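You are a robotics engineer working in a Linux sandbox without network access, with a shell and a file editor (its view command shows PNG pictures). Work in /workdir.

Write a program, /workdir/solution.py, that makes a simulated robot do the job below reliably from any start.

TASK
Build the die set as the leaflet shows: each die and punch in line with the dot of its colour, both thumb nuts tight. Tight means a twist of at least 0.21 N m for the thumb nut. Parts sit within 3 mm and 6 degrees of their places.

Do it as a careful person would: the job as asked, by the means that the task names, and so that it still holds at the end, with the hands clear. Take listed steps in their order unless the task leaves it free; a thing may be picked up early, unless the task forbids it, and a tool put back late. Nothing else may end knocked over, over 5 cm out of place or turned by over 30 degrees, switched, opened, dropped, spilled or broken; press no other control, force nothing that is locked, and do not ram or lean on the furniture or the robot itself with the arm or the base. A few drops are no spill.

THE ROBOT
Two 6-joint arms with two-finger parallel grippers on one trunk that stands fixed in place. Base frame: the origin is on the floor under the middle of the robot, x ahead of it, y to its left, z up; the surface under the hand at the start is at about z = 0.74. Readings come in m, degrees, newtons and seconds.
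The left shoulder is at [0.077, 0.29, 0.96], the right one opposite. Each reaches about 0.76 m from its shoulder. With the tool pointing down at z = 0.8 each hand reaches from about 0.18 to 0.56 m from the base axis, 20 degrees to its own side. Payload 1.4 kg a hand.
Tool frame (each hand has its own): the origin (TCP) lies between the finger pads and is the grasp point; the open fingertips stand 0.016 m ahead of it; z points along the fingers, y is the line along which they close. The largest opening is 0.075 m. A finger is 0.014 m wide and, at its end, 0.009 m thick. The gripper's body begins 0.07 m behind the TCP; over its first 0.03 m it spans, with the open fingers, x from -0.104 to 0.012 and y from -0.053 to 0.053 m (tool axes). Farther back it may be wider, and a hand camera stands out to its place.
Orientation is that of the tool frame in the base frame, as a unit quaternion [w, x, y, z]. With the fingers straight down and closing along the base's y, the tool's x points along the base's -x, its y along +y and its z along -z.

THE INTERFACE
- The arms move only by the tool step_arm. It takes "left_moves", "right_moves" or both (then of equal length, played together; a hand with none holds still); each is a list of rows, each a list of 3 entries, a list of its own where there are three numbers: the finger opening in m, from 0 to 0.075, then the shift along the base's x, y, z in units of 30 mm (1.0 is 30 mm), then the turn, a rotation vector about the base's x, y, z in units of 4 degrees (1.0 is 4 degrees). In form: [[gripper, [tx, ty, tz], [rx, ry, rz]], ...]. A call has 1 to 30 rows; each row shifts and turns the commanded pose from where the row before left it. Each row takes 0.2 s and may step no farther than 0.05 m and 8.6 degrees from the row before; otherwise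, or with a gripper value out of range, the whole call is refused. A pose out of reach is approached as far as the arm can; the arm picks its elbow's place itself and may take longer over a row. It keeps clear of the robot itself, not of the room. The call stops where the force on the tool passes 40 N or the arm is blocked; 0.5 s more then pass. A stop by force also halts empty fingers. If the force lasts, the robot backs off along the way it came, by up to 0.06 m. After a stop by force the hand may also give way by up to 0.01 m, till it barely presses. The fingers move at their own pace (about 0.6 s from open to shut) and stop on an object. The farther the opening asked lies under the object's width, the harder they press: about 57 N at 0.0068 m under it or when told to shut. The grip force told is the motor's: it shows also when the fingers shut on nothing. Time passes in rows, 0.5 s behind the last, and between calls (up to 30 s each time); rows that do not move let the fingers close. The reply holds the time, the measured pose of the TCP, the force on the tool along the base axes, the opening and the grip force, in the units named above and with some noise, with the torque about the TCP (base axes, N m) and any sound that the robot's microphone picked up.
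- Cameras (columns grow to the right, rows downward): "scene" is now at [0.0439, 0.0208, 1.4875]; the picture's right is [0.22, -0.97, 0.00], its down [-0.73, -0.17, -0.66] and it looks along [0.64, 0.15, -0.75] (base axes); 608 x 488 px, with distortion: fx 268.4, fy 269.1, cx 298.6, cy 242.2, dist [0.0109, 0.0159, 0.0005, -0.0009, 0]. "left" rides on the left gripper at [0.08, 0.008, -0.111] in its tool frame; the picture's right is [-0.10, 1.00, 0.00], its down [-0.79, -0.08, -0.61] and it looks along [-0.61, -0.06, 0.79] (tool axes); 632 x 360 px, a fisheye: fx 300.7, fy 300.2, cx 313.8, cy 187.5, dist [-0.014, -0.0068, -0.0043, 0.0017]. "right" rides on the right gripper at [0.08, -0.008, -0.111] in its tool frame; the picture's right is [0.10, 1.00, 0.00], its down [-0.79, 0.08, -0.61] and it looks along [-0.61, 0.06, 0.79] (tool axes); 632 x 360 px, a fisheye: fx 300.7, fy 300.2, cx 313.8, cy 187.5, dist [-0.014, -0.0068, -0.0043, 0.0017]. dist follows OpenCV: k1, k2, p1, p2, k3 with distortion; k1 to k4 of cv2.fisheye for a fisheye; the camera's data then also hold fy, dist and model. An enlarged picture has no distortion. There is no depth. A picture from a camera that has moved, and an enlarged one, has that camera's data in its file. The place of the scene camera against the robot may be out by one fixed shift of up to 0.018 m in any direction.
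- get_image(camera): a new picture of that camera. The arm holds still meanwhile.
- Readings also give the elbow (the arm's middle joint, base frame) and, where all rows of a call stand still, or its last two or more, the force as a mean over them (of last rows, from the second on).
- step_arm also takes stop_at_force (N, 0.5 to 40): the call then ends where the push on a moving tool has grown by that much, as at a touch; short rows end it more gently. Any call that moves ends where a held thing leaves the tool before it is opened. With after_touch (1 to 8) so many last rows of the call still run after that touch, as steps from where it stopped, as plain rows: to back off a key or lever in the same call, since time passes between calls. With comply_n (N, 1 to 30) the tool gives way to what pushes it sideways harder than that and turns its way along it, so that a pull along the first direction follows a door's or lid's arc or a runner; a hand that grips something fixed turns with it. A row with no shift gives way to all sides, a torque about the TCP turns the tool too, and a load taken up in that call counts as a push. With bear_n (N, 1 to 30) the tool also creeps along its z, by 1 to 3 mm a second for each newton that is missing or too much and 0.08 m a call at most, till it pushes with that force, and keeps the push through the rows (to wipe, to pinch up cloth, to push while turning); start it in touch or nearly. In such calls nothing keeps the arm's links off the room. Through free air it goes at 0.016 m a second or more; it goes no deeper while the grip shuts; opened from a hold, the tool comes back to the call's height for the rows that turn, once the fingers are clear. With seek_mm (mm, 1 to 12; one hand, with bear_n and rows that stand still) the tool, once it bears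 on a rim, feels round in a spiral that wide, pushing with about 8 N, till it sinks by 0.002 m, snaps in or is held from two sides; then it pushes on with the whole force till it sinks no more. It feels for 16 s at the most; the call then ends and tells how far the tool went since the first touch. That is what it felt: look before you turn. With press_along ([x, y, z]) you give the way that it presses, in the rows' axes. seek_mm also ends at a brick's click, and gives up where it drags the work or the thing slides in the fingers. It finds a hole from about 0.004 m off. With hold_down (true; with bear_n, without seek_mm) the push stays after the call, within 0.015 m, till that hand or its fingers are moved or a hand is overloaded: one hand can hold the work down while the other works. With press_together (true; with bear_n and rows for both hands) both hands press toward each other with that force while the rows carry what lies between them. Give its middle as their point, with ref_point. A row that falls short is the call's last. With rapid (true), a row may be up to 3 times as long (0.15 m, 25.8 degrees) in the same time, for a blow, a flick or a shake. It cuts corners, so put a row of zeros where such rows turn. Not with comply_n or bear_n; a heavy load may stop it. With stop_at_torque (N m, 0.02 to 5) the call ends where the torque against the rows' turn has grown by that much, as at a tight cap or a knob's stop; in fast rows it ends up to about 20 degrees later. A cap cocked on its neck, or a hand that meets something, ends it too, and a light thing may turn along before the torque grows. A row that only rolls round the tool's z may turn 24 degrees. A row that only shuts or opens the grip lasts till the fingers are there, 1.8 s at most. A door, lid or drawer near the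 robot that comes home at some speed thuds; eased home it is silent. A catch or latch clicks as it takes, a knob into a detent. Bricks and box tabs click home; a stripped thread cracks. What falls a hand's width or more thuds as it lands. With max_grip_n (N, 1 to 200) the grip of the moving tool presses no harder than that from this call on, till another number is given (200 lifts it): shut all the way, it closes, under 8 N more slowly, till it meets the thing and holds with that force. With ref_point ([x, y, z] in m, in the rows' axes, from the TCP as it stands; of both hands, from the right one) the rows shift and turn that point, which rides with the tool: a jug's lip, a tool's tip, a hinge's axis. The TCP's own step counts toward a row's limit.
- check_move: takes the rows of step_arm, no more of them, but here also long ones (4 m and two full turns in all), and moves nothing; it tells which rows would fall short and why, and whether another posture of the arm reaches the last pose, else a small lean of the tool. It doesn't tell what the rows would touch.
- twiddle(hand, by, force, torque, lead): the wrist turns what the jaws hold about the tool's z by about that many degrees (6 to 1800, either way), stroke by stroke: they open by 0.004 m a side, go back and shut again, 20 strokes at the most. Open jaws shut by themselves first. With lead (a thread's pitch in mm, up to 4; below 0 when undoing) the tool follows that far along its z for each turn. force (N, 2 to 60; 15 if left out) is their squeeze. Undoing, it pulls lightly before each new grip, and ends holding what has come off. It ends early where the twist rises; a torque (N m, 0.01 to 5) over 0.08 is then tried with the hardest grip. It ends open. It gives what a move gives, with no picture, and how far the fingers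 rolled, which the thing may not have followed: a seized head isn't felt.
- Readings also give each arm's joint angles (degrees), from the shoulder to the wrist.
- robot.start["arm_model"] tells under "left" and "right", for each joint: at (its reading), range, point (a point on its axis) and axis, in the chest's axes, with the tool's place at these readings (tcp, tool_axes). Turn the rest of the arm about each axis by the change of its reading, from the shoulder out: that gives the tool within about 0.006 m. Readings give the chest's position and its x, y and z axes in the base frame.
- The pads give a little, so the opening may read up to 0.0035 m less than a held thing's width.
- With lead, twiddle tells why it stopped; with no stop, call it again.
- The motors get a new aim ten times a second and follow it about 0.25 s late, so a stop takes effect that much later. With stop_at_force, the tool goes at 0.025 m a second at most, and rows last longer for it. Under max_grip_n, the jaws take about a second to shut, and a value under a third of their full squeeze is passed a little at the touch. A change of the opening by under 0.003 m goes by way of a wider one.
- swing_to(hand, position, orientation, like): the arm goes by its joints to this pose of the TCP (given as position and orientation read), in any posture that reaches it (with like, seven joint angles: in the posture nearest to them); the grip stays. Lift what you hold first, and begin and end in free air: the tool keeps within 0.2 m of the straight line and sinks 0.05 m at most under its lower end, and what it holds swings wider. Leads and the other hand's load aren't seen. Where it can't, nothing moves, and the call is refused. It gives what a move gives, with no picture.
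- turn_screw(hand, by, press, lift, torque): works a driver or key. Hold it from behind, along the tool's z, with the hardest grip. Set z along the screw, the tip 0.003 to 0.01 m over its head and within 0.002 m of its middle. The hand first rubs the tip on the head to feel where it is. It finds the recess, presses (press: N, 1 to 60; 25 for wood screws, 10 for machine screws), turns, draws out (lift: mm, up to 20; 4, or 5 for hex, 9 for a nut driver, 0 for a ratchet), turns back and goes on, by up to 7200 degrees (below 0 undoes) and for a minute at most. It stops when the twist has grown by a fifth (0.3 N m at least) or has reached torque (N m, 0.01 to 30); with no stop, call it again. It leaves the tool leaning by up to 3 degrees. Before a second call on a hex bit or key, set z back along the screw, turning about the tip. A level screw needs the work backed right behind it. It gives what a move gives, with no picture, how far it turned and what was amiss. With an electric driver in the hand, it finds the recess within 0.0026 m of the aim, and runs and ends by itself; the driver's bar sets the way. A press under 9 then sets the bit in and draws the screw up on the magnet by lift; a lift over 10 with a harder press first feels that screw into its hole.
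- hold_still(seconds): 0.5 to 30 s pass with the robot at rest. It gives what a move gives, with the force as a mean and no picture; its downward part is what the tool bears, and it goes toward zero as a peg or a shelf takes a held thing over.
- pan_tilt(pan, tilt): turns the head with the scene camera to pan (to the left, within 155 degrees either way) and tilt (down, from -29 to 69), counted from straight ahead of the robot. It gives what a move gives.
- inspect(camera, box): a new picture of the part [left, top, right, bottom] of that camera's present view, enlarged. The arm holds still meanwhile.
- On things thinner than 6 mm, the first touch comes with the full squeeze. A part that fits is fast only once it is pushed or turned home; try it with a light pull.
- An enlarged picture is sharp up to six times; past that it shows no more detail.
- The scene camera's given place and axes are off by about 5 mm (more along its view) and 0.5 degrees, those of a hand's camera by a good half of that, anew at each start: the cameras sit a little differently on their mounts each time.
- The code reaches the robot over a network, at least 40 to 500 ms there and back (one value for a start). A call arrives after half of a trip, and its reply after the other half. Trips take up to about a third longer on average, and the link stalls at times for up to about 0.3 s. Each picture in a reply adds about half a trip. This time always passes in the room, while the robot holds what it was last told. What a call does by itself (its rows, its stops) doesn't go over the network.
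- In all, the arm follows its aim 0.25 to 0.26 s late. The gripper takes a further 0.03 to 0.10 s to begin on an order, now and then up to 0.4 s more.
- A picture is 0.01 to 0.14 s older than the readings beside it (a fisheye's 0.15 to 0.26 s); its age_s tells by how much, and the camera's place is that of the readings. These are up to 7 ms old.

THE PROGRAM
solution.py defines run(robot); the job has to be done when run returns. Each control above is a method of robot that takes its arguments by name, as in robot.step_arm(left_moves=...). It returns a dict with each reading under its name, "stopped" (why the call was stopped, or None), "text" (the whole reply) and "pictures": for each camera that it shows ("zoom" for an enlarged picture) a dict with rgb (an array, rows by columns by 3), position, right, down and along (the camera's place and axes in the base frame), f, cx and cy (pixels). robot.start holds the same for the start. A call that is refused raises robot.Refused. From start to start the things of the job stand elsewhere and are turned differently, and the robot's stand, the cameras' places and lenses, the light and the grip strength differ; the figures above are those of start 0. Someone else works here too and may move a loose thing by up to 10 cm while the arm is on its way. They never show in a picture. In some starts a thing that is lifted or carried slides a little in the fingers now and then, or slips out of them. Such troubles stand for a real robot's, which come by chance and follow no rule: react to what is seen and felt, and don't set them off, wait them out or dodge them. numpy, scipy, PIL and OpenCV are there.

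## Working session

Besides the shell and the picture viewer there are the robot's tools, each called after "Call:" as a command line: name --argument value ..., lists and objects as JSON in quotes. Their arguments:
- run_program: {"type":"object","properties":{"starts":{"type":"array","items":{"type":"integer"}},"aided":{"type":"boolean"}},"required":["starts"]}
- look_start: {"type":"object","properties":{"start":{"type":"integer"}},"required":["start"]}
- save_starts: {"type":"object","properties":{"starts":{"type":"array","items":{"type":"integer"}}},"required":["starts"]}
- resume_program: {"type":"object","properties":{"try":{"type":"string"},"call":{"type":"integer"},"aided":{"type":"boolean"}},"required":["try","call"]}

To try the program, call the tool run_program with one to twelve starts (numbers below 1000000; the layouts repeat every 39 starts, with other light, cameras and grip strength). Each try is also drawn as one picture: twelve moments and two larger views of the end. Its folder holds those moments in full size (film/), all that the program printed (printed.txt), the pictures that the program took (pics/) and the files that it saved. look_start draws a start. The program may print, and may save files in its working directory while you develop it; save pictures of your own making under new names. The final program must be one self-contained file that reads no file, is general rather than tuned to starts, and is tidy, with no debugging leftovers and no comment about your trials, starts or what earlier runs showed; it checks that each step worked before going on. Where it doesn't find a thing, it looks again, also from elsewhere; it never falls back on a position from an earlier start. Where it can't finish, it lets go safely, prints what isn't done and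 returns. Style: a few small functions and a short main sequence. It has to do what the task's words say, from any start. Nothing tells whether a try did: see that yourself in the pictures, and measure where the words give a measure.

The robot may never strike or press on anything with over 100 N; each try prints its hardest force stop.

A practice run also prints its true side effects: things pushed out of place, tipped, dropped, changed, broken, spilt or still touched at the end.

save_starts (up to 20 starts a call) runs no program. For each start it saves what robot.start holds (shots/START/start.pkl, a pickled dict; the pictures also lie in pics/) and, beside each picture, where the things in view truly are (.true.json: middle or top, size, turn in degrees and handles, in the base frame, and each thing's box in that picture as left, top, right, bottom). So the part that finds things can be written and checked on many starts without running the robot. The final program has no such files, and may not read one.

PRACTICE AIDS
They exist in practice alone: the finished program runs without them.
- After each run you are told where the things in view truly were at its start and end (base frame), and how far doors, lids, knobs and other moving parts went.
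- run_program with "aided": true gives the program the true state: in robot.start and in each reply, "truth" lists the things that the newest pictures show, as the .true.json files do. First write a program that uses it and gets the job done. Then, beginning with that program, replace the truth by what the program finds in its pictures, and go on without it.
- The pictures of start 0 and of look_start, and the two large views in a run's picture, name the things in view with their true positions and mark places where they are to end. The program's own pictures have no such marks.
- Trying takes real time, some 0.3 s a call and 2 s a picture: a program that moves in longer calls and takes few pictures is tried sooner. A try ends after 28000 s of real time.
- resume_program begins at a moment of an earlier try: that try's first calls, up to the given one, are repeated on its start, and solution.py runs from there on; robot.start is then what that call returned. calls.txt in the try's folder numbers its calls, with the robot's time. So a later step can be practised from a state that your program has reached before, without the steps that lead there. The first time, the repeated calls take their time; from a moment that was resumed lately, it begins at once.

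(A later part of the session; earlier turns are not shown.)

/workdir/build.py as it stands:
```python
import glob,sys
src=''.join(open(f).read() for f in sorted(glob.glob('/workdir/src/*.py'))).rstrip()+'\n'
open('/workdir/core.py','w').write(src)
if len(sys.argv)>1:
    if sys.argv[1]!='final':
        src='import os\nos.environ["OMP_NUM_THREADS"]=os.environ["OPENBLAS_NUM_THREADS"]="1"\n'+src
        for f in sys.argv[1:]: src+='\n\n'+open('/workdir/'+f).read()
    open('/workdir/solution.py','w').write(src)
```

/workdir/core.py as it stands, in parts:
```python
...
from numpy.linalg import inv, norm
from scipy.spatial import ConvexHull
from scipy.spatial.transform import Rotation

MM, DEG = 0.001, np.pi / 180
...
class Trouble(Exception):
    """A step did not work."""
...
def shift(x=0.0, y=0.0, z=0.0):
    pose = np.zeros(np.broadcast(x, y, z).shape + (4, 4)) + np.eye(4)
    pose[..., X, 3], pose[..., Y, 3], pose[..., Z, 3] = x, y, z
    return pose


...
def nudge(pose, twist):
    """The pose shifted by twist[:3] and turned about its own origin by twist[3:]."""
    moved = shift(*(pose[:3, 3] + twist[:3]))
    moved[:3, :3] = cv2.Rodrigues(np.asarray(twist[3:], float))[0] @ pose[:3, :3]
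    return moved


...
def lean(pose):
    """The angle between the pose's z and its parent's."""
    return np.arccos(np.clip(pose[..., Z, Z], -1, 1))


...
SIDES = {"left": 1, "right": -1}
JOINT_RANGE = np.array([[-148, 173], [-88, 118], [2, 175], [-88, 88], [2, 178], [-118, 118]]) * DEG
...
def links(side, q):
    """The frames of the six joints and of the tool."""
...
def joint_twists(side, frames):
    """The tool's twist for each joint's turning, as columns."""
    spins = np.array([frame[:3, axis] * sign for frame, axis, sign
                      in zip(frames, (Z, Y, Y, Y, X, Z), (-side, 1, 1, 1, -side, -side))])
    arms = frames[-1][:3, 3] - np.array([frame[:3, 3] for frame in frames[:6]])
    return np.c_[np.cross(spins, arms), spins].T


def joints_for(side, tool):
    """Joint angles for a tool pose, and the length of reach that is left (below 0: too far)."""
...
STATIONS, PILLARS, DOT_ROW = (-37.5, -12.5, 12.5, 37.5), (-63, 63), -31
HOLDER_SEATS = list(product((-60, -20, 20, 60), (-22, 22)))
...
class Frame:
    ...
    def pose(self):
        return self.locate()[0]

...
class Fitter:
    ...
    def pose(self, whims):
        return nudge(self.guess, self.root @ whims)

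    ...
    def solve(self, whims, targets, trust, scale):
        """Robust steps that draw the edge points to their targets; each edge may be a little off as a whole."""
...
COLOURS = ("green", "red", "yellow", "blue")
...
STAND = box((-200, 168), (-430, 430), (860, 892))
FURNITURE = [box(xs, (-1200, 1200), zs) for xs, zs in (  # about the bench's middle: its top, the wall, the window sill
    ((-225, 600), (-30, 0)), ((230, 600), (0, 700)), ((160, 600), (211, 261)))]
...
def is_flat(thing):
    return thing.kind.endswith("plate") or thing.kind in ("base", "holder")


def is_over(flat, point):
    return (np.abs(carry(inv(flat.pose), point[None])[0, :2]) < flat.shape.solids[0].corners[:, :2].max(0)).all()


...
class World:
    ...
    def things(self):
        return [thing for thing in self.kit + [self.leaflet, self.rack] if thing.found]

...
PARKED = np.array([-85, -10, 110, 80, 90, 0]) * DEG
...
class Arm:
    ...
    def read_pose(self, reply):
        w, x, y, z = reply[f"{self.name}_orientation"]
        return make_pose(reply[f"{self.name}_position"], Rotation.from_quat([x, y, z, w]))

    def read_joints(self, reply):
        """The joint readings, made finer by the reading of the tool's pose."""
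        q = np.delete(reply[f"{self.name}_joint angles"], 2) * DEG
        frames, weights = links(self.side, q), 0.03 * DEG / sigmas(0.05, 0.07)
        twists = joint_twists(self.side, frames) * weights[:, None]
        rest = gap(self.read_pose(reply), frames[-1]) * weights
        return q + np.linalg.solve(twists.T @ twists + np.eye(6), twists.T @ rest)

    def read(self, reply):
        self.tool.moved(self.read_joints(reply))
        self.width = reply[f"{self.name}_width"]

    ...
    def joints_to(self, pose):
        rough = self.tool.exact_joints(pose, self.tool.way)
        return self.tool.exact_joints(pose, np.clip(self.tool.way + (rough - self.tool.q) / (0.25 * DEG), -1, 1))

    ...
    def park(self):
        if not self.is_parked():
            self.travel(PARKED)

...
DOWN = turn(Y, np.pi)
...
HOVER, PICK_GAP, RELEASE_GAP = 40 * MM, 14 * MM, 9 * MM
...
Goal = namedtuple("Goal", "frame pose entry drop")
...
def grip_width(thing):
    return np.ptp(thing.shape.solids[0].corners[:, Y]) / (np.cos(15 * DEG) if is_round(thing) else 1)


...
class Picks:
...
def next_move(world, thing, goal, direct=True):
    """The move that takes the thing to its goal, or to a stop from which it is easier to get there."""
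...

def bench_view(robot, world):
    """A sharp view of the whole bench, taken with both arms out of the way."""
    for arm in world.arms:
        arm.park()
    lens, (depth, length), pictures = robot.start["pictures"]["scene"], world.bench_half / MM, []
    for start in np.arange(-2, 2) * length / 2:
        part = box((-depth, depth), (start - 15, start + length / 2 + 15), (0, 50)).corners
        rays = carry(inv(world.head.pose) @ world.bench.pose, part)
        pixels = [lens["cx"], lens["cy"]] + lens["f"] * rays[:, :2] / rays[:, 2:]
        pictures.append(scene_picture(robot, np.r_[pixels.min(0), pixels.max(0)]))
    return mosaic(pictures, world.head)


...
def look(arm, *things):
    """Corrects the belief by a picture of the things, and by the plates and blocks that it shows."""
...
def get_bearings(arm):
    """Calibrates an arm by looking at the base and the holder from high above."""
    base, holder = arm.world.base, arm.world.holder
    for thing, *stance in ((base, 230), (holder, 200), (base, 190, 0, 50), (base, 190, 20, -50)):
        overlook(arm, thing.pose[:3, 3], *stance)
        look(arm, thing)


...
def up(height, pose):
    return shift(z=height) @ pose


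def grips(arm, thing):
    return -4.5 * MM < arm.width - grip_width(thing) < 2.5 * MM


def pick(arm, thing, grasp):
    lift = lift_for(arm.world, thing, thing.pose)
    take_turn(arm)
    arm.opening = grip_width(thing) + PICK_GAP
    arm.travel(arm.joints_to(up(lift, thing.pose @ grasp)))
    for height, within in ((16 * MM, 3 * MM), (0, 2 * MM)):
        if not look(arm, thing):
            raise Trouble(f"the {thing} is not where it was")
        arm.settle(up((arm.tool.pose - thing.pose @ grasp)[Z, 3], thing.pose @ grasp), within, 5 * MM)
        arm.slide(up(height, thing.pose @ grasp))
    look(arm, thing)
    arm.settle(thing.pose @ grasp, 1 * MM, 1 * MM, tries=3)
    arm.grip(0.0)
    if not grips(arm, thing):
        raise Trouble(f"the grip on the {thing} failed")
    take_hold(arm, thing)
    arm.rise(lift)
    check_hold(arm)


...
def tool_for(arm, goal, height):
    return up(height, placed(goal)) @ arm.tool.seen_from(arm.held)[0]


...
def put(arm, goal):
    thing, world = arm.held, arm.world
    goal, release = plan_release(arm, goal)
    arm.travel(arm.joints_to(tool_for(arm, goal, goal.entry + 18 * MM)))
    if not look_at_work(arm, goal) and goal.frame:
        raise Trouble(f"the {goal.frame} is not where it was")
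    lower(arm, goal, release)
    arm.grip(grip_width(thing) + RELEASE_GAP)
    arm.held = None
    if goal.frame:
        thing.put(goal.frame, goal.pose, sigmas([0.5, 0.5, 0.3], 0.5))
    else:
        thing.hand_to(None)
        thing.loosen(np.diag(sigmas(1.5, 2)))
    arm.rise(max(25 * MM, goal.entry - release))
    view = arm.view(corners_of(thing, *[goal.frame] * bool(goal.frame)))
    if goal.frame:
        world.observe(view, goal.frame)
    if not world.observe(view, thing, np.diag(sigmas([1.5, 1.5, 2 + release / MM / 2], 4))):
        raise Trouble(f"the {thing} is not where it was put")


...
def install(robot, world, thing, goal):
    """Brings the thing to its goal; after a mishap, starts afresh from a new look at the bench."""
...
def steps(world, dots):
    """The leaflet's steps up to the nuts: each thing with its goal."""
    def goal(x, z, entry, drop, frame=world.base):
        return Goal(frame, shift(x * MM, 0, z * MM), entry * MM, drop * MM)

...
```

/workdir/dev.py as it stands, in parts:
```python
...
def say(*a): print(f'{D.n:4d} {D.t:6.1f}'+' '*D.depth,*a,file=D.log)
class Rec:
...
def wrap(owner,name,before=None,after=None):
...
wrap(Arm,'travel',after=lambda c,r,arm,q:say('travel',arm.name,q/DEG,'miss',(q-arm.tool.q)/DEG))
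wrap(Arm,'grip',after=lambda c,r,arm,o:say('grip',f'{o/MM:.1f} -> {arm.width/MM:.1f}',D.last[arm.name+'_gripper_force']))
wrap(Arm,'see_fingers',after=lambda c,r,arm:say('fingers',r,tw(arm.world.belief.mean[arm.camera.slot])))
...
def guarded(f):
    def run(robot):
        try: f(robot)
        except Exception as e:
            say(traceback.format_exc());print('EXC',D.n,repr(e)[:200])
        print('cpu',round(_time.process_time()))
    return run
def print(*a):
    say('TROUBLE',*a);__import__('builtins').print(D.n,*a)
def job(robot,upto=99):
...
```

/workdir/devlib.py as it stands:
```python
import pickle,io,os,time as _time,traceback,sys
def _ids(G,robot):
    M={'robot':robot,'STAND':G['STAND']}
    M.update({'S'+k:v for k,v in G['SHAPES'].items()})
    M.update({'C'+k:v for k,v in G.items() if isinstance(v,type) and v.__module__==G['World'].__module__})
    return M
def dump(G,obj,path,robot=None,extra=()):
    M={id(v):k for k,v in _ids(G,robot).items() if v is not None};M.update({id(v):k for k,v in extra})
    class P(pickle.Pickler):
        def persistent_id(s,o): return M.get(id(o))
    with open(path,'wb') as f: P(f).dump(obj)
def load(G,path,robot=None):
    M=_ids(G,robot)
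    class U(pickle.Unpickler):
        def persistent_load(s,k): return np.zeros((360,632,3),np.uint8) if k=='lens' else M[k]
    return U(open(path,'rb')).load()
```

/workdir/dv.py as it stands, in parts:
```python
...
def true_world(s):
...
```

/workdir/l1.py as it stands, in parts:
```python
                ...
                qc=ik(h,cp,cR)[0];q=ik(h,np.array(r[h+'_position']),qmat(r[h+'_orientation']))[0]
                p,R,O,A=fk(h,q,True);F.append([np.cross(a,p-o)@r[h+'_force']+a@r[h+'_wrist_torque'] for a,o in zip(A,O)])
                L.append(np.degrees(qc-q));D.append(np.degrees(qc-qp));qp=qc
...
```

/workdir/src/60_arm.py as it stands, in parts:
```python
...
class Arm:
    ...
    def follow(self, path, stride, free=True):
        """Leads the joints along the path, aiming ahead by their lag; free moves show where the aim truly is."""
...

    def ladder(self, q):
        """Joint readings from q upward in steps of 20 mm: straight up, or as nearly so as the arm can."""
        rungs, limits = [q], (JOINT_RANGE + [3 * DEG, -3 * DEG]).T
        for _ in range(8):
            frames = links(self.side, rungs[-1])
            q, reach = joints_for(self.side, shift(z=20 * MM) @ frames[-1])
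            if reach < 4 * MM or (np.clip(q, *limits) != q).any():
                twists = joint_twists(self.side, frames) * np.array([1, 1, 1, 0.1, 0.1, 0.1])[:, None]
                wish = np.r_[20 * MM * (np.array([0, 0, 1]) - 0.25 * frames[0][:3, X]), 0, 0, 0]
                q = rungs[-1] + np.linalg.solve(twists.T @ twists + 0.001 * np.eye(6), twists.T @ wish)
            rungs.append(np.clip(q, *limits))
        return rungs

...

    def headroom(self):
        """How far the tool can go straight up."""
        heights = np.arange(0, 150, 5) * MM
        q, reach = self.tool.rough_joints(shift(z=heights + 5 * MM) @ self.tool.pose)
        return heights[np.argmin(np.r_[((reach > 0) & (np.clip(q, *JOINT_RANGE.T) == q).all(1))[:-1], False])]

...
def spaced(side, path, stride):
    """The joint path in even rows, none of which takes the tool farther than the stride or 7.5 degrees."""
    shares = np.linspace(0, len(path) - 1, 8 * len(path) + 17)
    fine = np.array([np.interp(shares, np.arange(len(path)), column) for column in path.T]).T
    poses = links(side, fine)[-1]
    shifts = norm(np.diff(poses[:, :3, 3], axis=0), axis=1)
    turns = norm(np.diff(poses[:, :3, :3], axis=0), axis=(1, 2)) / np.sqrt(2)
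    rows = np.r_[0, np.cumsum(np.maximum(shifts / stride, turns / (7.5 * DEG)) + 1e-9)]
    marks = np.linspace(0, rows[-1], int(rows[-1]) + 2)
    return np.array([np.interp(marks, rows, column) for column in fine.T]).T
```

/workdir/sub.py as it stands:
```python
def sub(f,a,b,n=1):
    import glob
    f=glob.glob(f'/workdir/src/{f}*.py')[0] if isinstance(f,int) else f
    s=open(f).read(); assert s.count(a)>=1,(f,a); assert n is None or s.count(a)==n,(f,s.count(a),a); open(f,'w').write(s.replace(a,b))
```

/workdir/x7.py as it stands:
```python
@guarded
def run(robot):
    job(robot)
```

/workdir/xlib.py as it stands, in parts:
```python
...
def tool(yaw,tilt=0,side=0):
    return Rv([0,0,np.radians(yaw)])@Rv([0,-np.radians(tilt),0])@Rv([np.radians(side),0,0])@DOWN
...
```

Call:
run_program --starts '[0,3,5,13]' --aided true

```text
start 0: the program crashed; ended at 0 s after 1 calls; force stops 0; side effects: none; picture: runs/021_start0/film.png
truly, at the start (base frame, m): die set base middle [0.438, 0.145, 0.804], turned -70.0 degrees; green die middle [0.385, -0.012, 0.752], turned 67.0 degrees; green punch middle [0.537, -0.145, 0.777], turned -102.0 degrees; red die middle [0.502, -0.097, 0.798], turned -102.0 degrees; red punch middle [0.52, -0.223, 0.777], turned -102.0 degrees; yellow die middle [0.477, -0.214, 0.798], turned -102.0 degrees; yellow punch middle [0.545, -0.106, 0.777], turned -102.0 degrees; blue die middle [0.647, -0.099, 0.752], turned -85.0 degrees; blue punch middle [0.528, -0.184, 0.777], turned -102.0 degrees; black stripper plate middle [0.498, 0.553, 0.756], turned -88.0 degrees; silver punch plate middle [0.574, 0.555, 0.757], turned -88.0 degrees; orange top plate middle [0.416, 0.6, 0.758], turned 86.0 degrees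; bronze spacer middle [0.721, -0.112, 0.748], turned 26.0 degrees; purple spring middle [0.505, -0.307, 0.756], turned -63.0 degrees; bronze spacer middle [0.646, -0.244, 0.748], turned -6.0 degrees; purple spring middle [0.494, -0.017, 0.756], turned 74.0 degrees
truly, at the end (base frame, m): die set base middle [0.438, 0.145, 0.804], turned -70.0 degrees; green die middle [0.385, -0.012, 0.752], turned 67.0 degrees; green punch middle [0.537, -0.145, 0.777], turned -102.0 degrees; red die middle [0.502, -0.097, 0.798], turned -102.0 degrees; red punch middle [0.52, -0.223, 0.777], turned -102.0 degrees; yellow die middle [0.477, -0.214, 0.798], turned -102.0 degrees; yellow punch middle [0.545, -0.106, 0.777], turned -102.0 degrees; blue die middle [0.647, -0.099, 0.752], turned -85.0 degrees; blue punch middle [0.528, -0.184, 0.777], turned -102.0 degrees; black stripper plate middle [0.498, 0.553, 0.756], turned -88.0 degrees; silver punch plate middle [0.574, 0.555, 0.757], turned -88.0 degrees; orange top plate middle [0.416, 0.6, 0.758], turned 86.0 degrees; bronze spacer middle [0.721, -0.112, 0.748], turned 26.0 degrees; purple spring middle [0.505, -0.307, 0.756], turned -63.0 degrees; bronze spacer middle [0.646, -0.244, 0.748], turned -6.0 degrees; purple spring middle [0.494, -0.017, 0.756], turned 74.0 degrees
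Traceback (most recent call last):
  File "solution.py", line 1728, in run
    try: f(robot)
         ~^^^^^^^
  File "solution.py", line 1751, in run
    job(robot)
    ~~~^^^^^^^
  File "solution.py", line 1738, in job
    dots=survey(rob,w);say(dots)
  File "solution.py", line 1388, in survey
    arm.see_fingers()
    ~~~~~~~~~~~~~~~^^
  File "solution.py", line 1684, in g
    if after: after(c,r,*a,**k)
              ~~~~~^^^^^^^^^^^^
  File "solution.py", line 1706, in <lambda>
    wrap(Arm,'see_fingers',after=lambda c,r,arm:say('fingers',r,tw(arm.world.belief.mean[arm.camera.slot])))
                                                ~~~^^^^^^^^^^^^^^^^^^^^^^^^^^^^^^^^^^^^^^^^^^^^^^^^^^^^^^^^
  File "solution.py", line 1665, in say
    def say(*a): print(f'{D.n:4d} {D.t:6.1f}'+' '*D.depth,*a,file=D.log)
                 ~~~~~^^^^^^^^^^^^^^^^^^^^^^^^^^^^^^^^^^^^^^^^^^^^^^^^^^
TypeError: print() got an unexpected keyword argument 'file'

During handling of the above exception, another exception occurred:

Traceback (most recent call last):
  File "solution.py", line 1730, in run
    say(traceback.format_exc());print('EXC',D.n,repr(e)[:200])
    ~~~^^^^^^^^^^^^^^^^^^^^^^^^
  File "solution.py", line 1665, in say
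    def say(*a): print(f'{D.n:4d} {D.t:6.1f}'+' '*D.depth,*a,file=D.log)
                 ~~~~~^^^^^^^^^^^^^^^^^^^^^^^^^^^^^^^^^^^^^^^^^^^^^^^^^^
TypeError: print() got an unexpected keyword argument 'file'

start 3: the program crashed; ended at 0 s after 1 calls; force stops 0; side effects: none; picture: runs/021_start3/film.png
truly, at the start (base frame, m): die set base middle [0.319, 0.273, 0.804], turned -65.0 degrees; green die middle [0.279, -0.067, 0.752], turned 142.0 degrees; green punch middle [0.39, -0.103, 0.777], turned -100.0 degrees; red die middle [0.353, -0.056, 0.798], turned -100.0 degrees; red punch middle [0.376, -0.182, 0.777], turned -100.0 degrees; yellow die middle [0.333, -0.174, 0.798], turned -100.0 degrees; yellow punch middle [0.396, -0.064, 0.777], turned -100.0 degrees; blue die middle [0.262, -0.213, 0.752], turned -152.0 degrees; blue punch middle [0.383, -0.142, 0.777], turned -100.0 degrees; black stripper plate middle [0.367, 0.618, 0.756], turned -96.0 degrees; silver punch plate middle [0.442, 0.611, 0.757], turned -96.0 degrees; orange top plate middle [0.258, 0.529, 0.752], turned 119.0 degrees; bronze spacer middle [0.275, -0.015, 0.748], turned 86.0 degrees; purple spring middle [0.284, 0.057, 0.756], turned -159.0 degrees; bronze spacer middle [0.258, -0.112, 0.748], turned 165.0 degrees; purple spring middle [0.344, 0.082, 0.756], turned 30.0 degrees
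truly, at the end (base frame, m): die set base middle [0.319, 0.273, 0.804], turned -65.0 degrees; green die middle [0.279, -0.067, 0.752], turned 142.0 degrees; green punch middle [0.39, -0.103, 0.777], turned -100.0 degrees; red die middle [0.353, -0.056, 0.798], turned -100.0 degrees; red punch middle [0.376, -0.182, 0.777], turned -100.0 degrees; yellow die middle [0.333, -0.174, 0.798], turned -100.0 degrees; yellow punch middle [0.396, -0.064, 0.777], turned -100.0 degrees; blue die middle [0.262, -0.213, 0.752], turned -152.0 degrees; blue punch middle [0.383, -0.142, 0.777], turned -100.0 degrees; black stripper plate middle [0.367, 0.618, 0.756], turned -96.0 degrees; silver punch plate middle [0.442, 0.611, 0.757], turned -96.0 degrees; orange top plate middle [0.258, 0.529, 0.752], turned 119.0 degrees; bronze spacer middle [0.275, -0.015, 0.748], turned 86.0 degrees; purple spring middle [0.284, 0.057, 0.756], turned -159.0 degrees; bronze spacer middle [0.258, -0.112, 0.748], turned 165.0 degrees; purple spring middle [0.344, 0.082, 0.756], turned 30.0 degrees
Traceback (most recent call last):
  File "solution.py", line 1728, in run
    try: f(robot)
         ~^^^^^^^
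  File "solution.py", line 1751, in run
    job(robot)
    ~~~^^^^^^^
  File "solution.py", line 1738, in job
    dots=survey(rob,w);say(dots)
  File "solution.py", line 1388, in survey
    arm.see_fingers()
    ~~~~~~~~~~~~~~~^^
  File "solution.py", line 1684, in g
    if after: after(c,r,*a,**k)
              ~~~~~^^^^^^^^^^^^
  File "solution.py", line 1706, in <lambda>
    wrap(Arm,'see_fingers',after=lambda c,r,arm:say('fingers',r,tw(arm.world.belief.mean[arm.camera.slot])))
                                                ~~~^^^^^^^^^^^^^^^^^^^^^^^^^^^^^^^^^^^^^^^^^^^^^^^^^^^^^^^^
  File "solution.py", line 1665, in say
    def say(*a): print(f'{D.n:4d} {D.t:6.1f}'+' '*D.depth,*a,file=D.log)
                 ~~~~~^^^^^^^^^^^^^^^^^^^^^^^^^^^^^^^^^^^^^^^^^^^^^^^^^^
TypeError: print() got an unexpected keyword argument 'file'

During handling of the above exception, another exception occurred:

Traceback (most recent call last):
  File "solution.py", line 1730, in run
    say(traceback.format_exc());print('EXC',D.n,repr(e)[:200])
    ~~~^^^^^^^^^^^^^^^^^^^^^^^^
  File "solution.py", line 1665, in say
    def say(*a): print(f'{D.n:4d} {D.t:6.1f}'+' '*D.depth,*a,file=D.log)
                 ~~~~~^^^^^^^^^^^^^^^^^^^^^^^^^^^^^^^^^^^^^^^^^^^^^^^^^^
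TypeError: print() got an unexpected keyword argument 'file'

start 5: the program crashed; ended at 0 s after 1 calls; force stops 0; side effects: none; picture: runs/021_start5/film.png
truly, at the start (base frame, m): die set base middle [0.396, 0.294, 0.804], turned -146.0 degrees; green die middle [0.661, -0.078, 0.752], turned 177.0 degrees; green punch middle [0.49, -0.1, 0.777], turned -79.0 degrees; red die middle [0.439, -0.069, 0.798], turned -79.0 degrees; red punch middle [0.506, -0.178, 0.777], turned -79.0 degrees; yellow die middle [0.463, -0.187, 0.798], turned -79.0 degrees; yellow punch middle [0.482, -0.06, 0.777], turned -79.0 degrees; blue die middle [0.39, 0.145, 0.752], turned 168.0 degrees; blue punch middle [0.498, -0.139, 0.777], turned -79.0 degrees; black stripper plate middle [0.479, 0.566, 0.756], turned -77.0 degrees; silver punch plate middle [0.553, 0.583, 0.757], turned -77.0 degrees; orange top plate middle [0.405, 0.549, 0.758], turned -77.0 degrees; bronze spacer middle [0.6, -0.116, 0.748], turned -115.0 degrees; purple spring middle [0.608, -0.212, 0.756], turned -3.0 degrees; bronze spacer middle [0.439, -0.287, 0.748], turned -147.0 degrees; purple spring middle [0.341, -0.153, 0.756], turned 66.0 degrees
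truly, at the end (base frame, m): die set base middle [0.396, 0.294, 0.804], turned -146.0 degrees; green die middle [0.661, -0.078, 0.752], turned 177.0 degrees; green punch middle [0.49, -0.1, 0.777], turned -79.0 degrees; red die middle [0.439, -0.069, 0.798], turned -79.0 degrees; red punch middle [0.506, -0.178, 0.777], turned -79.0 degrees; yellow die middle [0.463, -0.187, 0.798], turned -79.0 degrees; yellow punch middle [0.482, -0.06, 0.777], turned -79.0 degrees; blue die middle [0.39, 0.145, 0.752], turned 168.0 degrees; blue punch middle [0.498, -0.139, 0.777], turned -79.0 degrees; black stripper plate middle [0.479, 0.566, 0.756], turned -77.0 degrees; silver punch plate middle [0.553, 0.583, 0.757], turned -77.0 degrees; orange top plate middle [0.405, 0.549, 0.758], turned -77.0 degrees; bronze spacer middle [0.6, -0.116, 0.748], turned -115.0 degrees; purple spring middle [0.608, -0.212, 0.756], turned -3.0 degrees; bronze spacer middle [0.439, -0.287, 0.748], turned -147.0 degrees; purple spring middle [0.341, -0.153, 0.756], turned 66.0 degrees
Traceback (most recent call last):
  File "solution.py", line 1728, in run
    try: f(robot)
         ~^^^^^^^
  File "solution.py", line 1751, in run
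    job(robot)
    ~~~^^^^^^^
  File "solution.py", line 1738, in job
    dots=survey(rob,w);say(dots)
  File "solution.py", line 1388, in survey
    arm.see_fingers()
    ~~~~~~~~~~~~~~~^^
  File "solution.py", line 1684, in g
    if after: after(c,r,*a,**k)
              ~~~~~^^^^^^^^^^^^
  File "solution.py", line 1706, in <lambda>
    wrap(Arm,'see_fingers',after=lambda c,r,arm:say('fingers',r,tw(arm.world.belief.mean[arm.camera.slot])))
                                                ~~~^^^^^^^^^^^^^^^^^^^^^^^^^^^^^^^^^^^^^^^^^^^^^^^^^^^^^^^^
  File "solution.py", line 1665, in say
    def say(*a): print(f'{D.n:4d} {D.t:6.1f}'+' '*D.depth,*a,file=D.log)
                 ~~~~~^^^^^^^^^^^^^^^^^^^^^^^^^^^^^^^^^^^^^^^^^^^^^^^^^^
TypeError: print() got an unexpected keyword argument 'file'

During handling of the above exception, another exception occurred:

Traceback (most recent call last):
  File "solution.py", line 1730, in run
    say(traceback.format_exc());print('EXC',D.n,repr(e)[:200])
    ~~~^^^^^^^^^^^^^^^^^^^^^^^^
  File "solution.py", line 1665, in say
    def say(*a): print(f'{D.n:4d} {D.t:6.1f}'+' '*D.depth,*a,file=D.log)
                 ~~~~~^^^^^^^^^^^^^^^^^^^^^^^^^^^^^^^^^^^^^^^^^^^^^^^^^^
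TypeError: print() got an unexpected keyword argument 'file'

start 13: the program crashed; ended at 0 s after 1 calls; force stops 0; side effects: none; picture: runs/021_start13/film.png
truly, at the start (base frame, m): die set base middle [0.491, 0.184, 0.804], turned 97.0 degrees; green die middle [0.377, -0.227, 0.752], turned -106.0 degrees; green punch middle [0.58, -0.245, 0.777], turned -96.0 degrees; red die middle [0.541, -0.2, 0.798], turned -96.0 degrees; red punch middle [0.571, -0.325, 0.777], turned -96.0 degrees; yellow die middle [0.527, -0.32, 0.798], turned -96.0 degrees; yellow punch middle [0.584, -0.205, 0.777], turned -96.0 degrees; blue die middle [0.452, -0.423, 0.752], turned -103.0 degrees; blue punch middle [0.575, -0.285, 0.777], turned -96.0 degrees; black stripper plate middle [0.488, 0.429, 0.756], turned -77.0 degrees; silver punch plate middle [0.561, 0.447, 0.757], turned -77.0 degrees; orange top plate middle [0.385, 0.447, 0.758], turned 95.0 degrees; bronze spacer middle [0.391, 0.164, 0.748], turned -172.0 degrees; purple spring middle [0.423, -0.254, 0.756], turned 111.0 degrees; bronze spacer middle [0.376, 0.106, 0.748], turned -146.0 degrees; purple spring middle [0.544, -0.405, 0.756], turned -111.0 degrees
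truly, at the end (base frame, m): die set base middle [0.491, 0.184, 0.804], turned 97.0 degrees; green die middle [0.377, -0.227, 0.752], turned -106.0 degrees; green punch middle [0.58, -0.245, 0.777], turned -96.0 degrees; red die middle [0.541, -0.2, 0.798], turned -96.0 degrees; red punch middle [0.571, -0.325, 0.777], turned -96.0 degrees; yellow die middle [0.527, -0.32, 0.798], turned -96.0 degrees; yellow punch middle [0.584, -0.205, 0.777], turned -96.0 degrees; blue die middle [0.452, -0.423, 0.752], turned -103.0 degrees; blue punch middle [0.575, -0.285, 0.777], turned -96.0 degrees; black stripper plate middle [0.488, 0.429, 0.756], turned -77.0 degrees; silver punch plate middle [0.561, 0.447, 0.757], turned -77.0 degrees; orange top plate middle [0.385, 0.447, 0.758], turned 95.0 degrees; bronze spacer middle [0.391, 0.164, 0.748], turned -172.0 degrees; purple spring middle [0.423, -0.254, 0.756], turned 111.0 degrees; bronze spacer middle [0.376, 0.106, 0.748], turned -146.0 degrees; purple spring middle [0.544, -0.405, 0.756], turned -111.0 degrees
Traceback (most recent call last):
  File "solution.py", line 1728, in run
    try: f(robot)
         ~^^^^^^^
  File "solution.py", line 1751, in run
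    job(robot)
    ~~~^^^^^^^
  File "solution.py", line 1738, in job
    dots=survey(rob,w);say(dots)
  File "solution.py", line 1388, in survey
    arm.see_fingers()
    ~~~~~~~~~~~~~~~^^
  File "solution.py", line 1684, in g
    if after: after(c,r,*a,**k)
              ~~~~~^^^^^^^^^^^^
  File "solution.py", line 1706, in <lambda>
    wrap(Arm,'see_fingers',after=lambda c,r,arm:say('fingers',r,tw(arm.world.belief.mean[arm.camera.slot])))
                                                ~~~^^^^^^^^^^^^^^^^^^^^^^^^^^^^^^^^^^^^^^^^^^^^^^^^^^^^^^^^
  File "solution.py", line 1665, in say
    def say(*a): print(f'{D.n:4d} {D.t:6.1f}'+' '*D.depth,*a,file=D.log)
                 ~~~~~^^^^^^^^^^^^^^^^^^^^^^^^^^^^^^^^^^^^^^^^^^^^^^^^^^
TypeError: print() got an unexpected keyword argument 'file'

During handling of the above exception, another exception occurred:

Traceback (most recent call last):
  File "solution.py", line 1730, in run
    say(traceback.format_exc());print('EXC',D.n,repr(e)[:200])
    ~~~^^^^^^^^^^^^^^^^^^^^^^^^
  File "solution.py", line 1665, in say
    def say(*a): print(f'{D.n:4d} {D.t:6.1f}'+' '*D.depth,*a,file=D.log)
                 ~~~~~^^^^^^^^^^^^^^^^^^^^^^^^^^^^^^^^^^^^^^^^^^^^^^^^^^
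TypeError: print() got an unexpected keyword argument 'file'
```

```bash
cd /workdir && python - <<'E'
from sub import sub
sub('dev.py',"def say(*a): print(f","import builtins\ndef say(*a): builtins.print(f")
sub('dev.py',"__import__('builtins').print(D.n,*a)","builtins.print(D.n,*a)")
sub('dev.py',"print('EXC',D.n,repr(e)[:200])","builtins.print('EXC',D.n,repr(e)[:200])")
sub('dev.py',"        print('cpu'","        builtins.print('cpu'")
E
cat > fake.py <<'E'
"""kinematic stand-in: python fake.py start [upto] ; log in tmp/fake<start>/dev.log"""
import sys,os
os.environ["OMP_NUM_THREADS"]=os.environ["OPENBLAS_NUM_THREADS"]="1"
import dv
s=int(sys.argv[1]);w0=dv.true_world(s);st=dv.pickle.load(open(f'/workdir/runs/008_start{s}/log.pkl','rb'))[0][2]
os.makedirs(f'/workdir/tmp/fake{s}',exist_ok=True);os.chdir(f'/workdir/tmp/fake{s}')
import core
G=vars(core);exec(open('/workdir/dev.py').read(),G)
from core import *
class Fake:
    class Refused(Exception): pass
    def __init__(s): s.start=st;s.t=0;s.width={h:.075 for h in SIDES};s.pose={}
    def reply(s):
        r=dict(t=s.t,stopped=None,text='')
        for h,side in SIDES.items():
            q=np.clip(joints_for(side,s.pose[h])[0],*JOINT_RANGE.T);P=links(side,q)[-1];x,y,z,w=Rotation.from_matrix(P[:3,:3]).as_quat()
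            r.update({h+'_position':P[:3,3],h+'_orientation':[w,x,y,z],h+'_joint angles':np.insert(q/DEG,2,0),h+'_width':s.width[h],h+'_force':[0,0,0],h+'_gripper_force':0,h+'_wrist_torque':[0,0,0]})
        return r
    def step_arm(s,**k):
        for h in SIDES:
            for g,t,r in k.get(h+'_moves',()):
                assert norm(t)*.03<=.05 and norm(r)*4<=8.6 and 0<=g<=.075
                s.pose[h]=nudge(s.pose[h],np.r_[np.array(t)*.03,np.array(r)*4*DEG]);s.t+=.2
                if g>0: s.width[h]=g
                else:
                    a=[a for a in w0.arms if a.name==h][0];p=a.tool.pose[:3,3]
                    s.width[h]=grip_width(a.held or min(w0.kit[2:],key=lambda t:norm(t.pose[:3,3]+[0,0,t.shape.height]-p)-.06*is_flat(t)*is_over(t,p)))-.001
        s.t+=.8;return s.reply()
F=Fake();rob=D.rob=Rec(F);D.world=w0
for a in w0.arms: a.robot=rob;F.pose[a.name]=a.aim.copy()
def view(arm,*a,**k): F.t+=.5;D.n+=1
Arm.view=view;World.observe=lambda *a,**k:True;Arm.lag=lambda s,q:np.full(6,1e-9)
def bv(robot,world):
    for arm in world.arms: arm.park()
G['bench_view']=bv;G['snap']=lambda *a:None
for a in w0.arms: a.park()
dots=dict(zip(COLOURS,STATIONS));t0=dv.time.time()
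try:
    for arm in w0.arms[::-1]: get_bearings(arm)
    for t,g in steps(w0,dots): install(rob,w0,t,g)
    if 'fake_more' in G: fake_more(rob,w0)
except Trouble as e: builtins.print('FAIL',e)
builtins.print(s,f'calls {D.n} sim {F.t:.0f}s cpu {dv.time.time()-t0:.0f}s picks',open('dev.log').read().count('PICK'))
E
python build.py dev.py x7.py && (python fake.py 0 2>&1 | tail -12 & python fake.py 3 2>&1 | tail -12; wait)
```

```text
    for t,g in steps(w0,dots): install(rob,w0,t,g)
                               ~~~~~~~^^^^^^^^^^^^
  File "/workdir/core.py", line 1627, in install
    move = next_move(world, thing, goal)
  File "<string>", line 23, in g
  File "/workdir/core.py", line 1347, in next_move
    stops = [*free_seats(world, thing), *(spots[i] for i in np.random.default_rng(0).permutation(len(spots))[:70])]
            ^^^^^^^^^^^^^^^^^^^^^^^^^^^^^^^^^^^^^^^^^^^^^^^^^^^^^^^^^^^^^^^^^^^^^^^^^^^^^^^^^^^^^^^^^^^^^^^^^^^^^^^
  File "/workdir/core.py", line 1320, in free_seats
    for x, y in HOLDER_SEATS * (thing.kind in ("die", "punch") and world.holder.found):
                ~~~~~~~~~~~~~^~~~~~~~~~~~~~~~~~~~~~~~~~~~~~~~~~~~~~~~~~~~~~~~~~~~~~~~~
TypeError: can't multiply sequence by non-int of type 'numpy.bool'
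3 calls 448 sim 532s cpu 13s picks 15
```

```bash
cd /workdir && python - <<'E'
from sub import sub
sub(70,'''    for x, y in HOLDER_SEATS * (thing.kind in ("die", "punch") and world.holder.found):
''','''    for x, y in HOLDER_SEATS if thing.kind in world.seat_rows and world.holder.found else ():
''')
E
python build.py dev.py x7.py && (python fake.py 0 2>&1 | tail -8 & python fake.py 5 2>&1 | tail -8; wait; python fake.py 13 2>&1 | tail -8); grep -h "PICK\|release" tmp/fake0/dev.log | cut -c1-100 | head -50
```

```text
20 there is no clear way for the right arm
20 there is no clear way for the right arm
20 there is no clear way for the right arm
20 there is no clear way for the right arm
20 there is no clear way for the right arm
20 there is no clear way for the right arm
FAIL the green die is not in its place
5 calls 20 sim 46s cpu 25s picks 9
192 there is no clear way for the right arm
192 there is no clear way for the right arm
192 there is no clear way for the right arm
192 there is no clear way for the right arm
192 there is no clear way for the right arm
192 there is no clear way for the right arm
FAIL the bronze spacer is not in its place
0 calls 192 sim 275s cpu 34s picks 16
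13 calls 532 sim 674s cpu 24s picks 19
  19   39.5 PICK green die left tilt -10 roll 0 [-0.7 -0.6 32. ]
  28   50.3  release 0.0
  43   65.2 PICK red die right tilt 28 roll 0 [-0.6  4.6 31.9]
  54   85.0  release 7.0
  66   97.7 PICK yellow die right tilt 10 roll 0 [ 0.   1.9 31.8]
  75  108.5  release 0.0
  84  118.3 PICK yellow die left tilt 28 roll 0 [ 4.6  0.6 31.9]
  94  136.5  release 2.3
 109  151.2 PICK blue die right tilt 42 roll 0 [-3.2 -6.1 30.8]
 119  170.2  release 0.0
 128  181.0 PICK blue die left tilt -10 roll 0 [-0.5 -0.8 32. ]
 139  202.2  release 7.0
 152  219.3 PICK bronze spacer right tilt 42 roll 0 [-5.1 -4.6 21.3]
 162  236.5  release 15.0
 190  266.8 PICK bronze spacer right tilt 54 roll 0 [-8.1 -5.5 19.6]
 192  275.3 PICK bronze spacer right tilt 54 roll 0 [-8.1 -5.5 19.6]
 192  275.3 PICK bronze spacer right tilt 54 roll 0 [-8.1 -5.5 19.6]
 192  275.3 PICK bronze spacer right tilt 54 roll 0 [-8.1 -5.5 19.6]
 192  275.3 PICK bronze spacer right tilt 54 roll 0 [-8.1 -5.5 19.6]
 192  275.3 PICK bronze spacer right tilt 54 roll 0 [-8.1 -5.5 19.6]
 192  275.3 PICK bronze spacer right tilt 54 roll 0 [-8.1 -5.5 19.6]
 192  275.3 PICK bronze spacer right tilt 54 roll 0 [-8.1 -5.5 19.6]
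 192  275.3 PICK bronze spacer right tilt 54 roll 0 [-8.1 -5.5 19.6]
```

```bash
cd /workdir && python - <<'E'
from sub import sub
s=open('src/60_arm.py').read()
a=s.index('    def ladder(self, q):');b=s.index('    def headroom(self):')
s=s[:a]+'''    def ladder(self, q, back):
        """Joint readings from q on in steps of 20 mm: upward and so much backward, as nearly as the arm can."""
        rungs, limits = [q], (JOINT_RANGE + [3 * DEG, -3 * DEG]).T
        for _ in range(8):
            frames = links(self.side, rungs[-1])
            step = 20 * MM * (np.eye(3)[Z] - back * frames[0][:3, X]) / np.hypot(1, back)
            q, reach = joints_for(self.side, shift(*step) @ frames[-1])
            if reach < 4 * MM or (np.clip(q, *limits) != q).any():
                twists = joint_twists(self.side, frames) * np.array([1, 1, 1, 0.1, 0.1, 0.1])[:, None]
                wish = np.r_[step - 5 * MM * frames[0][:3, X], 0, 0, 0]
                q = rungs[-1] + np.linalg.solve(twists.T @ twists + 0.001 * np.eye(6), twists.T @ wish)
            rungs.append(np.clip(q, *limits))
        return np.array(rungs)

    def leeway(self, path, solids, ends):
        """How much more room there is along the path than is wanted; less is wanted near the given ends."""
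        places, room = links(self.side, path)[-1][:, :3, 3], self.room(path, solids)
        from_ends = norm(places[:, None, :2] - places[ends, :2], axis=2)
        return room - np.minimum((room[ends] - 3 * MM + 0.4 * from_ends).min(1), 22 * MM)

    def ways_out(self, q, solids):
        """Clear stretches of ladder from these joint readings, each with what it costs."""
        ways = [(0, q[None])]
        for rank, back in enumerate((0, 0.8, 2.5)):
            rungs = self.ladder(q, back)
            clear = np.minimum.accumulate(self.leeway(rungs, solids, [0])) > -6 * MM
            ways += [(count + 3 * rank, rungs[:count + 1]) for count in (2, 4, 6, 8) if clear[count]]
        return ways

    def travel(self, goal):
        """Goes by the joints to these readings, on the lowest way that is clear."""
        solids, best = self.world.solids(self.held), (-np.inf, None)
        pairs = product(self.ways_out(self.tool.q, solids), self.ways_out(goal, solids))
        for (_, out), (_, back_in) in sorted(pairs, key=lambda pair: pair[0][0] + pair[1][0]):
            path = spaced(self.side, np.vstack([out, back_in[::-1]]), 12 * MM)
            best = max(best, (self.leeway(path, solids, [0, -1]).min(), path), key=lambda way: way[0])
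            if best[0] >= 0:
                break
        if best[0] < -10 * MM:
            raise Trouble(f"there is no clear way for the {self.name} arm")
        self.leeway_was = best[0]
        self.follow(best[1], 32 * MM if self.held else 42 * MM)

'''+s[b:]
s=s.replace("        self.leeway_was = best[0]\n","")
open('src/60_arm.py','w').write(s)
E
cat >> dev.py <<'E'
D.lee=[]
wrap(Arm,'leeway',after=lambda c,r,arm,p,s,e:len(e)>1 and D.lee.append(r.min()))
def _tr(c,r,arm,q):
    if max(D.lee)<0 or len(D.lee)>15: say(f'leeway {max(D.lee)/MM:.1f} of {len(D.lee)}')
wrap(Arm,'travel',lambda arm,q:D.lee.clear(),_tr)
E
cat > fk.sh <<'E'
cd /workdir; python build.py; for s in ${@:-$(ls -d runs/008_start* | sed 's/.*start//' | sort -n)}; do echo $s; done | xargs -P2 -I{} sh -c 'python fake.py {} 2>&1 | tail -12 | uniq | cut -c1-150; grep -h leeway tmp/fake{}/dev.log | awk "{printf \"%s:%s/%s \",\$1,\$4,\$6} END{print \"\"}"'
E
bash fk.sh
```

```text
190 there is no clear way for the right arm
192 there is no clear way for the right arm
FAIL the bronze spacer is not in its place
0 calls 192 sim 274s cpu 47s picks 16
29:2.2/20 55:3.0/17 95:2.7/29 120:2.7/20 
2 calls 532 sim 664s cpu 41s picks 19
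30:1.3/16 
3 calls 448 sim 532s cpu 27s picks 15
29:3.0/16 95:3.0/19 107:0.8/16 173:0.8/19 272:1.4/31 281:0.2/33 
20 there is no clear way for the right arm
FAIL the green die is not in its place
5 calls 20 sim 46s cpu 38s picks 9

7 calls 479 sim 583s cpu 31s picks 16
129:1.9/28 163:-6.9/65 172:-4.7/65 237:1.3/68 246:0.1/66 
9 calls 479 sim 611s cpu 28s picks 16
30:2.3/29 45:0.1/18 54:3.0/17 87:3.0/21 187:3.0/35 212:-2.3/65 221:-2.3/55 309:1.5/52 
10 calls 463 sim 599s cpu 19s picks 15
51:3.0/17 72:2.8/17 150:2.8/43 187:3.0/21 280:2.5/31 289:1.6/65 
11 calls 543 sim 705s cpu 31s picks 19
29:3.0/34 116:1.6/29 286:0.4/79 486:3.0/19 495:1.0/21 
12 calls 517 sim 662s cpu 30s picks 18
21:-4.5/78 30:1.9/59 50:3.0/34 65:3.0/18 74:3.0/17 109:0.9/17 118:-1.7/108 137:0.8/29 149:2.9/21 229:3.0/21 282:3.0/20 
13 calls 532 sim 673s cpu 29s picks 19
29:3.0/17 73:3.0/29 114:1.2/29 156:0.9/28 393:-0.8/169 
314 the silver punch plate cannot be reached
316 the silver punch plate cannot be reached
FAIL the silver punch plate is not in its place
16 calls 316 sim 408s cpu 17s picks 11
29:3.0/23 44:3.0/18 53:1.7/17 74:3.0/17 127:1.5/27 258:3.0/20 
18 calls 493 sim 604s cpu 23s picks 17
21:-1.2/65 30:-6.9/9 49:0.3/46 151:1.6/22 325:3.0/21 
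```

```bash
cd /workdir && cat > t_way.py <<'E'
from dv import *
s=int(sys.argv[1]);w=true_world(s);t=[t for t in w.kit if str(t)==sys.argv[2]][int(sys.argv[3])]
for a in w.arms: a.tool.q=PARKED.copy()
m=next_move(w,t,Goal(w.base,shift(-.0375,0,.012),.012,.007));arm=m.arm;arm.opening=arm.width=grip_width(t)+PICK_GAP
print(t.pose[:3,3],'bench',w.bench.pose[:3,3],'holder',w.holder.pose[:3,3],m.cost,lean(DOWN@m.grasp)/DEG)
S=w.solids(None);names={id(so):str(x) for x in w.things() for so in x.shape.solids};names.update({id(so):n for so,n in zip(FURNITURE+[STAND],['top','wall','sill','stand'])})
q=arm.joints_to(up(.04,t.pose@m.grasp));print(q/DEG)
for back in(0,.8,2.5):
    R=arm.ladder(q,back);print(back,(links(arm.side,R)[-1][:,:3,3].T/MM).round()[[0,2]].tolist());print(arm.room(R,S)/MM,arm.leeway(R,S,[0])/MM)
    print([names[id(S[np.argmin([arm.room(r[None],[x])[0] for x in S])][0])] for r in R])
E
python t_way.py 5 "green die" 0; python t_way.py 0 "bronze spacer" 1
```

```text
[ 0.661 -0.078  0.74 ] bench [0.514 0.201 0.74 ] holder [ 0.473 -0.124  0.74 ] 11.753708855110368 57.20359655526698
[ 15.012  58.177  73.362  -4.995  63.733 -25.717]
0 [[654.0, 654.0, 654.0, 654.0, 654.0, 654.0, 654.0, 654.0, 654.0], [812.0, 832.0, 852.0, 872.0, 892.0, 912.0, 932.0, 952.0, 972.0]]
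[ 0.511 -8.296 -8.411 -3.712 -3.073 -2.466 -1.983 -5.387 -7.219] [ 3.    -5.807 -5.922 -1.222 -0.584  0.023  0.506 -2.898 -4.73 ]
['sill', 'sill', 'sill', 'sill', 'sill', 'sill', 'sill', 'sill', 'sill']
0.8 [[654.0, 642.0, 630.0, 618.0, 606.0, 593.0, 581.0, 569.0, 557.0], [812.0, 828.0, 843.0, 859.0, 874.0, 890.0, 906.0, 921.0, 937.0]]
[ 0.31   1.877  7.688 23.254 25.    25.    25.    25.    25.   ] [ 3.    -0.43   0.383 10.951  7.7    3.     3.     3.     3.   ]
['sill', 'silver holder', 'blue punch', 'blue punch', 'stand', 'stand', 'stand', 'stand', 'stand']
2.5 [[654.0, 636.0, 618.0, 600.0, 582.0, 564.0, 546.0, 528.0, 510.0], [812.0, 819.0, 827.0, 834.0, 842.0, 849.0, 857.0, 864.0, 871.0]]
[ 0.533 -6.568  0.971  6.847  5.9   11.492 19.04  25.    25.   ] [  3.    -11.529 -11.418 -12.97  -16.1   -10.508  -2.96    3.      3.   ]
['sill', 'silver holder', 'silver holder', 'blue punch', 'blue die', 'blue die', 'blue die', 'stand', 'stand']
[ 0.721 -0.112  0.74 ] bench [0.566 0.209 0.74 ] holder [ 0.511 -0.16   0.74 ] 47.6330711098652 51.000000000000014
[ 13.256  75.798  36.826  17.189  76.218 -11.482]
0 [[715.0, 715.0, 715.0, 710.0, 705.0, 700.0, 695.0, 690.0, 685.0], [801.0, 821.0, 841.0, 860.0, 880.0, 900.0, 920.0, 940.0, 959.0]]
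[  5.646 -10.328 -18.443 -22.082 -14.813  -8.801  -1.355   6.216  12.511] [  3.    -12.974 -21.089 -26.681 -21.414 -17.449 -12.089  -6.642  -2.506]
['sill', 'sill', 'sill', 'sill', 'sill', 'sill', 'sill', 'sill', 'sill']
0.8 [[715.0, 703.0, 690.0, 678.0, 666.0, 654.0, 642.0, 630.0, 617.0], [801.0, 816.0, 832.0, 848.0, 863.0, 879.0, 894.0, 910.0, 926.0]]
[ 6.043 -0.418 -4.048  8.004 20.057 25.    25.    25.    25.   ] [  3.     -8.459 -17.087 -10.032  -1.943   3.      3.      3.      3.   ]
['sill', 'sill', 'sill', 'sill', 'sill', 'stand', 'stand', 'stand', 'stand']
2.5 [[715.0, 697.0, 679.0, 661.0, 642.0, 624.0, 606.0, 588.0, 570.0], [801.0, 808.0, 816.0, 823.0, 830.0, 838.0, 845.0, 853.0, 860.0]]
[ 6.331  0.967 -3.929  3.49   9.097 16.672 24.252 25.    25.   ] [  3.     -9.792 -22.116 -18.51  -12.903  -5.328   2.252   3.      3.   ]
['sill', 'silver holder', 'blue punch', 'blue punch', 'blue die', 'blue die', 'blue die', 'stand', 'stand']
```

```bash
cd /workdir && python - <<'E'
from sub import sub
s=open('src/60_arm.py').read()
a=s.index('    def ladder(self, q, back):');b=s.index('    def headroom(self):')
s=s[:a]+'''    def rung(self, q, back):
        """The joint readings 20 mm on: upward and so much backward, as nearly as the arm can."""
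        frames, limits = links(self.side, q), (JOINT_RANGE + [3 * DEG, -3 * DEG]).T
        step = 20 * MM * (np.eye(3)[Z] - back * frames[0][:3, X]) / np.hypot(1, back)
        new, reach = joints_for(self.side, shift(*step) @ frames[-1])
        if reach < 4 * MM or (np.clip(new, *limits) != new).any():
            twists = joint_twists(self.side, frames) * np.array([1, 1, 1, 0.1, 0.1, 0.1])[:, None]
            wish = np.r_[step - 5 * MM * frames[0][:3, X], 0, 0, 0]
            new = q + np.linalg.solve(twists.T @ twists + 0.001 * np.eye(6), twists.T @ wish)
        return np.clip(new, *limits)

    def ladder(self, q, solids):
        """A way up from these joint readings that bends backward where that gives more room."""
        rungs, backs = [q], np.array([0, 0.4, 0.8, 1.3, 2, 4])
        for _ in range(8):
            choices = np.array([self.rung(rungs[-1], back) for back in backs])
            here, *rooms = self.room(np.vstack([rungs[-1], choices]), solids)
            rungs.append(choices[0 if rooms[0] > here - 0.5 * MM else np.argmax(rooms - backs * 0.3 * MM)])
        return np.array(rungs)

    def squeeze(self, path, solids):
        """The room along the path, and how far it falls short of what is wanted; less is wanted near its ends."""
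        places, room = links(self.side, path)[-1][:, :3, 3], self.room(path, solids)
        from_ends = norm(places[:, None, :2] - places[[0, -1], :2], axis=2)
        wanted = np.minimum((room[[0, -1]] - 3 * MM + 0.4 * from_ends).min(1), 22 * MM)
        return room, ((wanted - room) / np.maximum(room - np.minimum(wanted, 0) + 3 * MM, 1e-6)).max()

    def travel(self, goal):
        """Goes by the joints to these readings on the lowest way that is clear, slowly where it is narrow."""
        solids, best = self.world.solids(self.held), (None, np.inf, None)
        ascent, descent = self.ladder(self.tool.q, solids), self.ladder(goal, solids)
        for first, second in sorted(product((0, 2, 4, 6, 8), repeat=2), key=sum):
            path = spaced(self.side, np.vstack([ascent[:first + 1], descent[second::-1]]), 12 * MM)
            best = min(best, (*self.squeeze(path, solids), path), key=lambda way: way[1])
            if best[1] <= 0:
                break
        room, shortfall, path = best
        if shortfall > 30:
            raise Trouble(f"there is no clear way for the {self.name} arm")
        self.follow(path, np.clip(4 * MM + 1.6 * minimum_filter1d(room, 3), 10 * MM, (32 if self.held else 42) * MM))

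'''+s[b:]
open('src/60_arm.py','w').write(s)
sub(60,'''    rows = np.r_[0, np.cumsum(np.maximum(shifts / stride, turns / (7.5 * DEG)) + 1e-9)]
''','''    strides = np.interp(shares[1:], np.arange(len(path)), np.broadcast_to(stride, len(path)))
    rows = np.r_[0, np.cumsum(np.maximum(shifts / strides, turns / (7.5 * DEG)) + 1e-9)]
''')
sub(10,'from scipy.spatial import ConvexHull\n','from scipy.ndimage import minimum_filter1d\nfrom scipy.spatial import ConvexHull\n')
sub(80,'''    arm.travel(arm.joints_to(up(lift, thing.pose @ grasp)))
    for height''','''    approach(arm, lambda: up(lift, thing.pose @ grasp), thing)
    for height''')
sub(80,'''def grips(arm, thing):''','''def approach(arm, target, *things):
    """Travels to the pose that target() gives; where that is a narrow place, looks at the things before going in."""
    solids = arm.world.solids(arm.held)
    rungs = arm.ladder(arm.joints_to(target()), solids)
    roomy = np.argmax(np.minimum(arm.room(rungs, solids), 15 * MM))
    if roomy > 1:
        arm.travel(rungs[roomy])
        look(arm, *things)
    arm.travel(arm.joints_to(target()))


def grips(arm, thing):''')
sub(80,'''    arm.travel(arm.joints_to(tool_for(arm, goal, goal.entry + 18 * MM)))
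''','''    approach(arm, lambda: tool_for(arm, goal, goal.entry + 18 * MM), goal.frame or thing)
''')
s=open('dev.py').read();s=s[:s.index('D.lee=[]')]+'''D.lee=[]
wrap(Arm,'squeeze',after=lambda c,r,arm,p,s:D.lee.append((r[1],r[0].min())))
def _tr(c,r,arm,q):
    if min(D.lee)[0]>.3: say(f'leeway {min(D.lee)[0]:.1f} room {min(D.lee)[1]/MM:.1f}')
wrap(Arm,'travel',lambda arm,q:D.lee.clear(),_tr)
'''
open('dev.py','w').write(s)
E
bash fk.sh
```

```text
0 calls 531 sim 684s cpu 42s picks 18
197:1.8/2.6 206:1.9/3.5 
2 calls 538 sim 674s cpu 45s picks 19

3 calls 456 sim 544s cpu 22s picks 15

31 there is no clear way for the right arm
5 calls 548 sim 688s cpu 37s picks 19
23:0.3/-1.3 
179 there is no clear way for the right arm
7 calls 504 sim 621s cpu 28s picks 17
171:0.6/2.2 183:0.6/-25.0 271:1.1/3.1 
9 calls 491 sim 626s cpu 26s picks 16

10 calls 478 sim 615s cpu 25s picks 15

11 calls 549 sim 718s cpu 43s picks 19
292:1.6/-11.6 
12 calls 527 sim 679s cpu 36s picks 18

325 the silver punch plate cannot be reached
327 the silver punch plate cannot be reached
FAIL the silver punch plate is not in its place
16 calls 327 sim 429s cpu 20s picks 11

13 calls 542 sim 687s cpu 31s picks 19

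18 calls 499 sim 613s cpu 25s picks 17
32:0.7/1.2 
```

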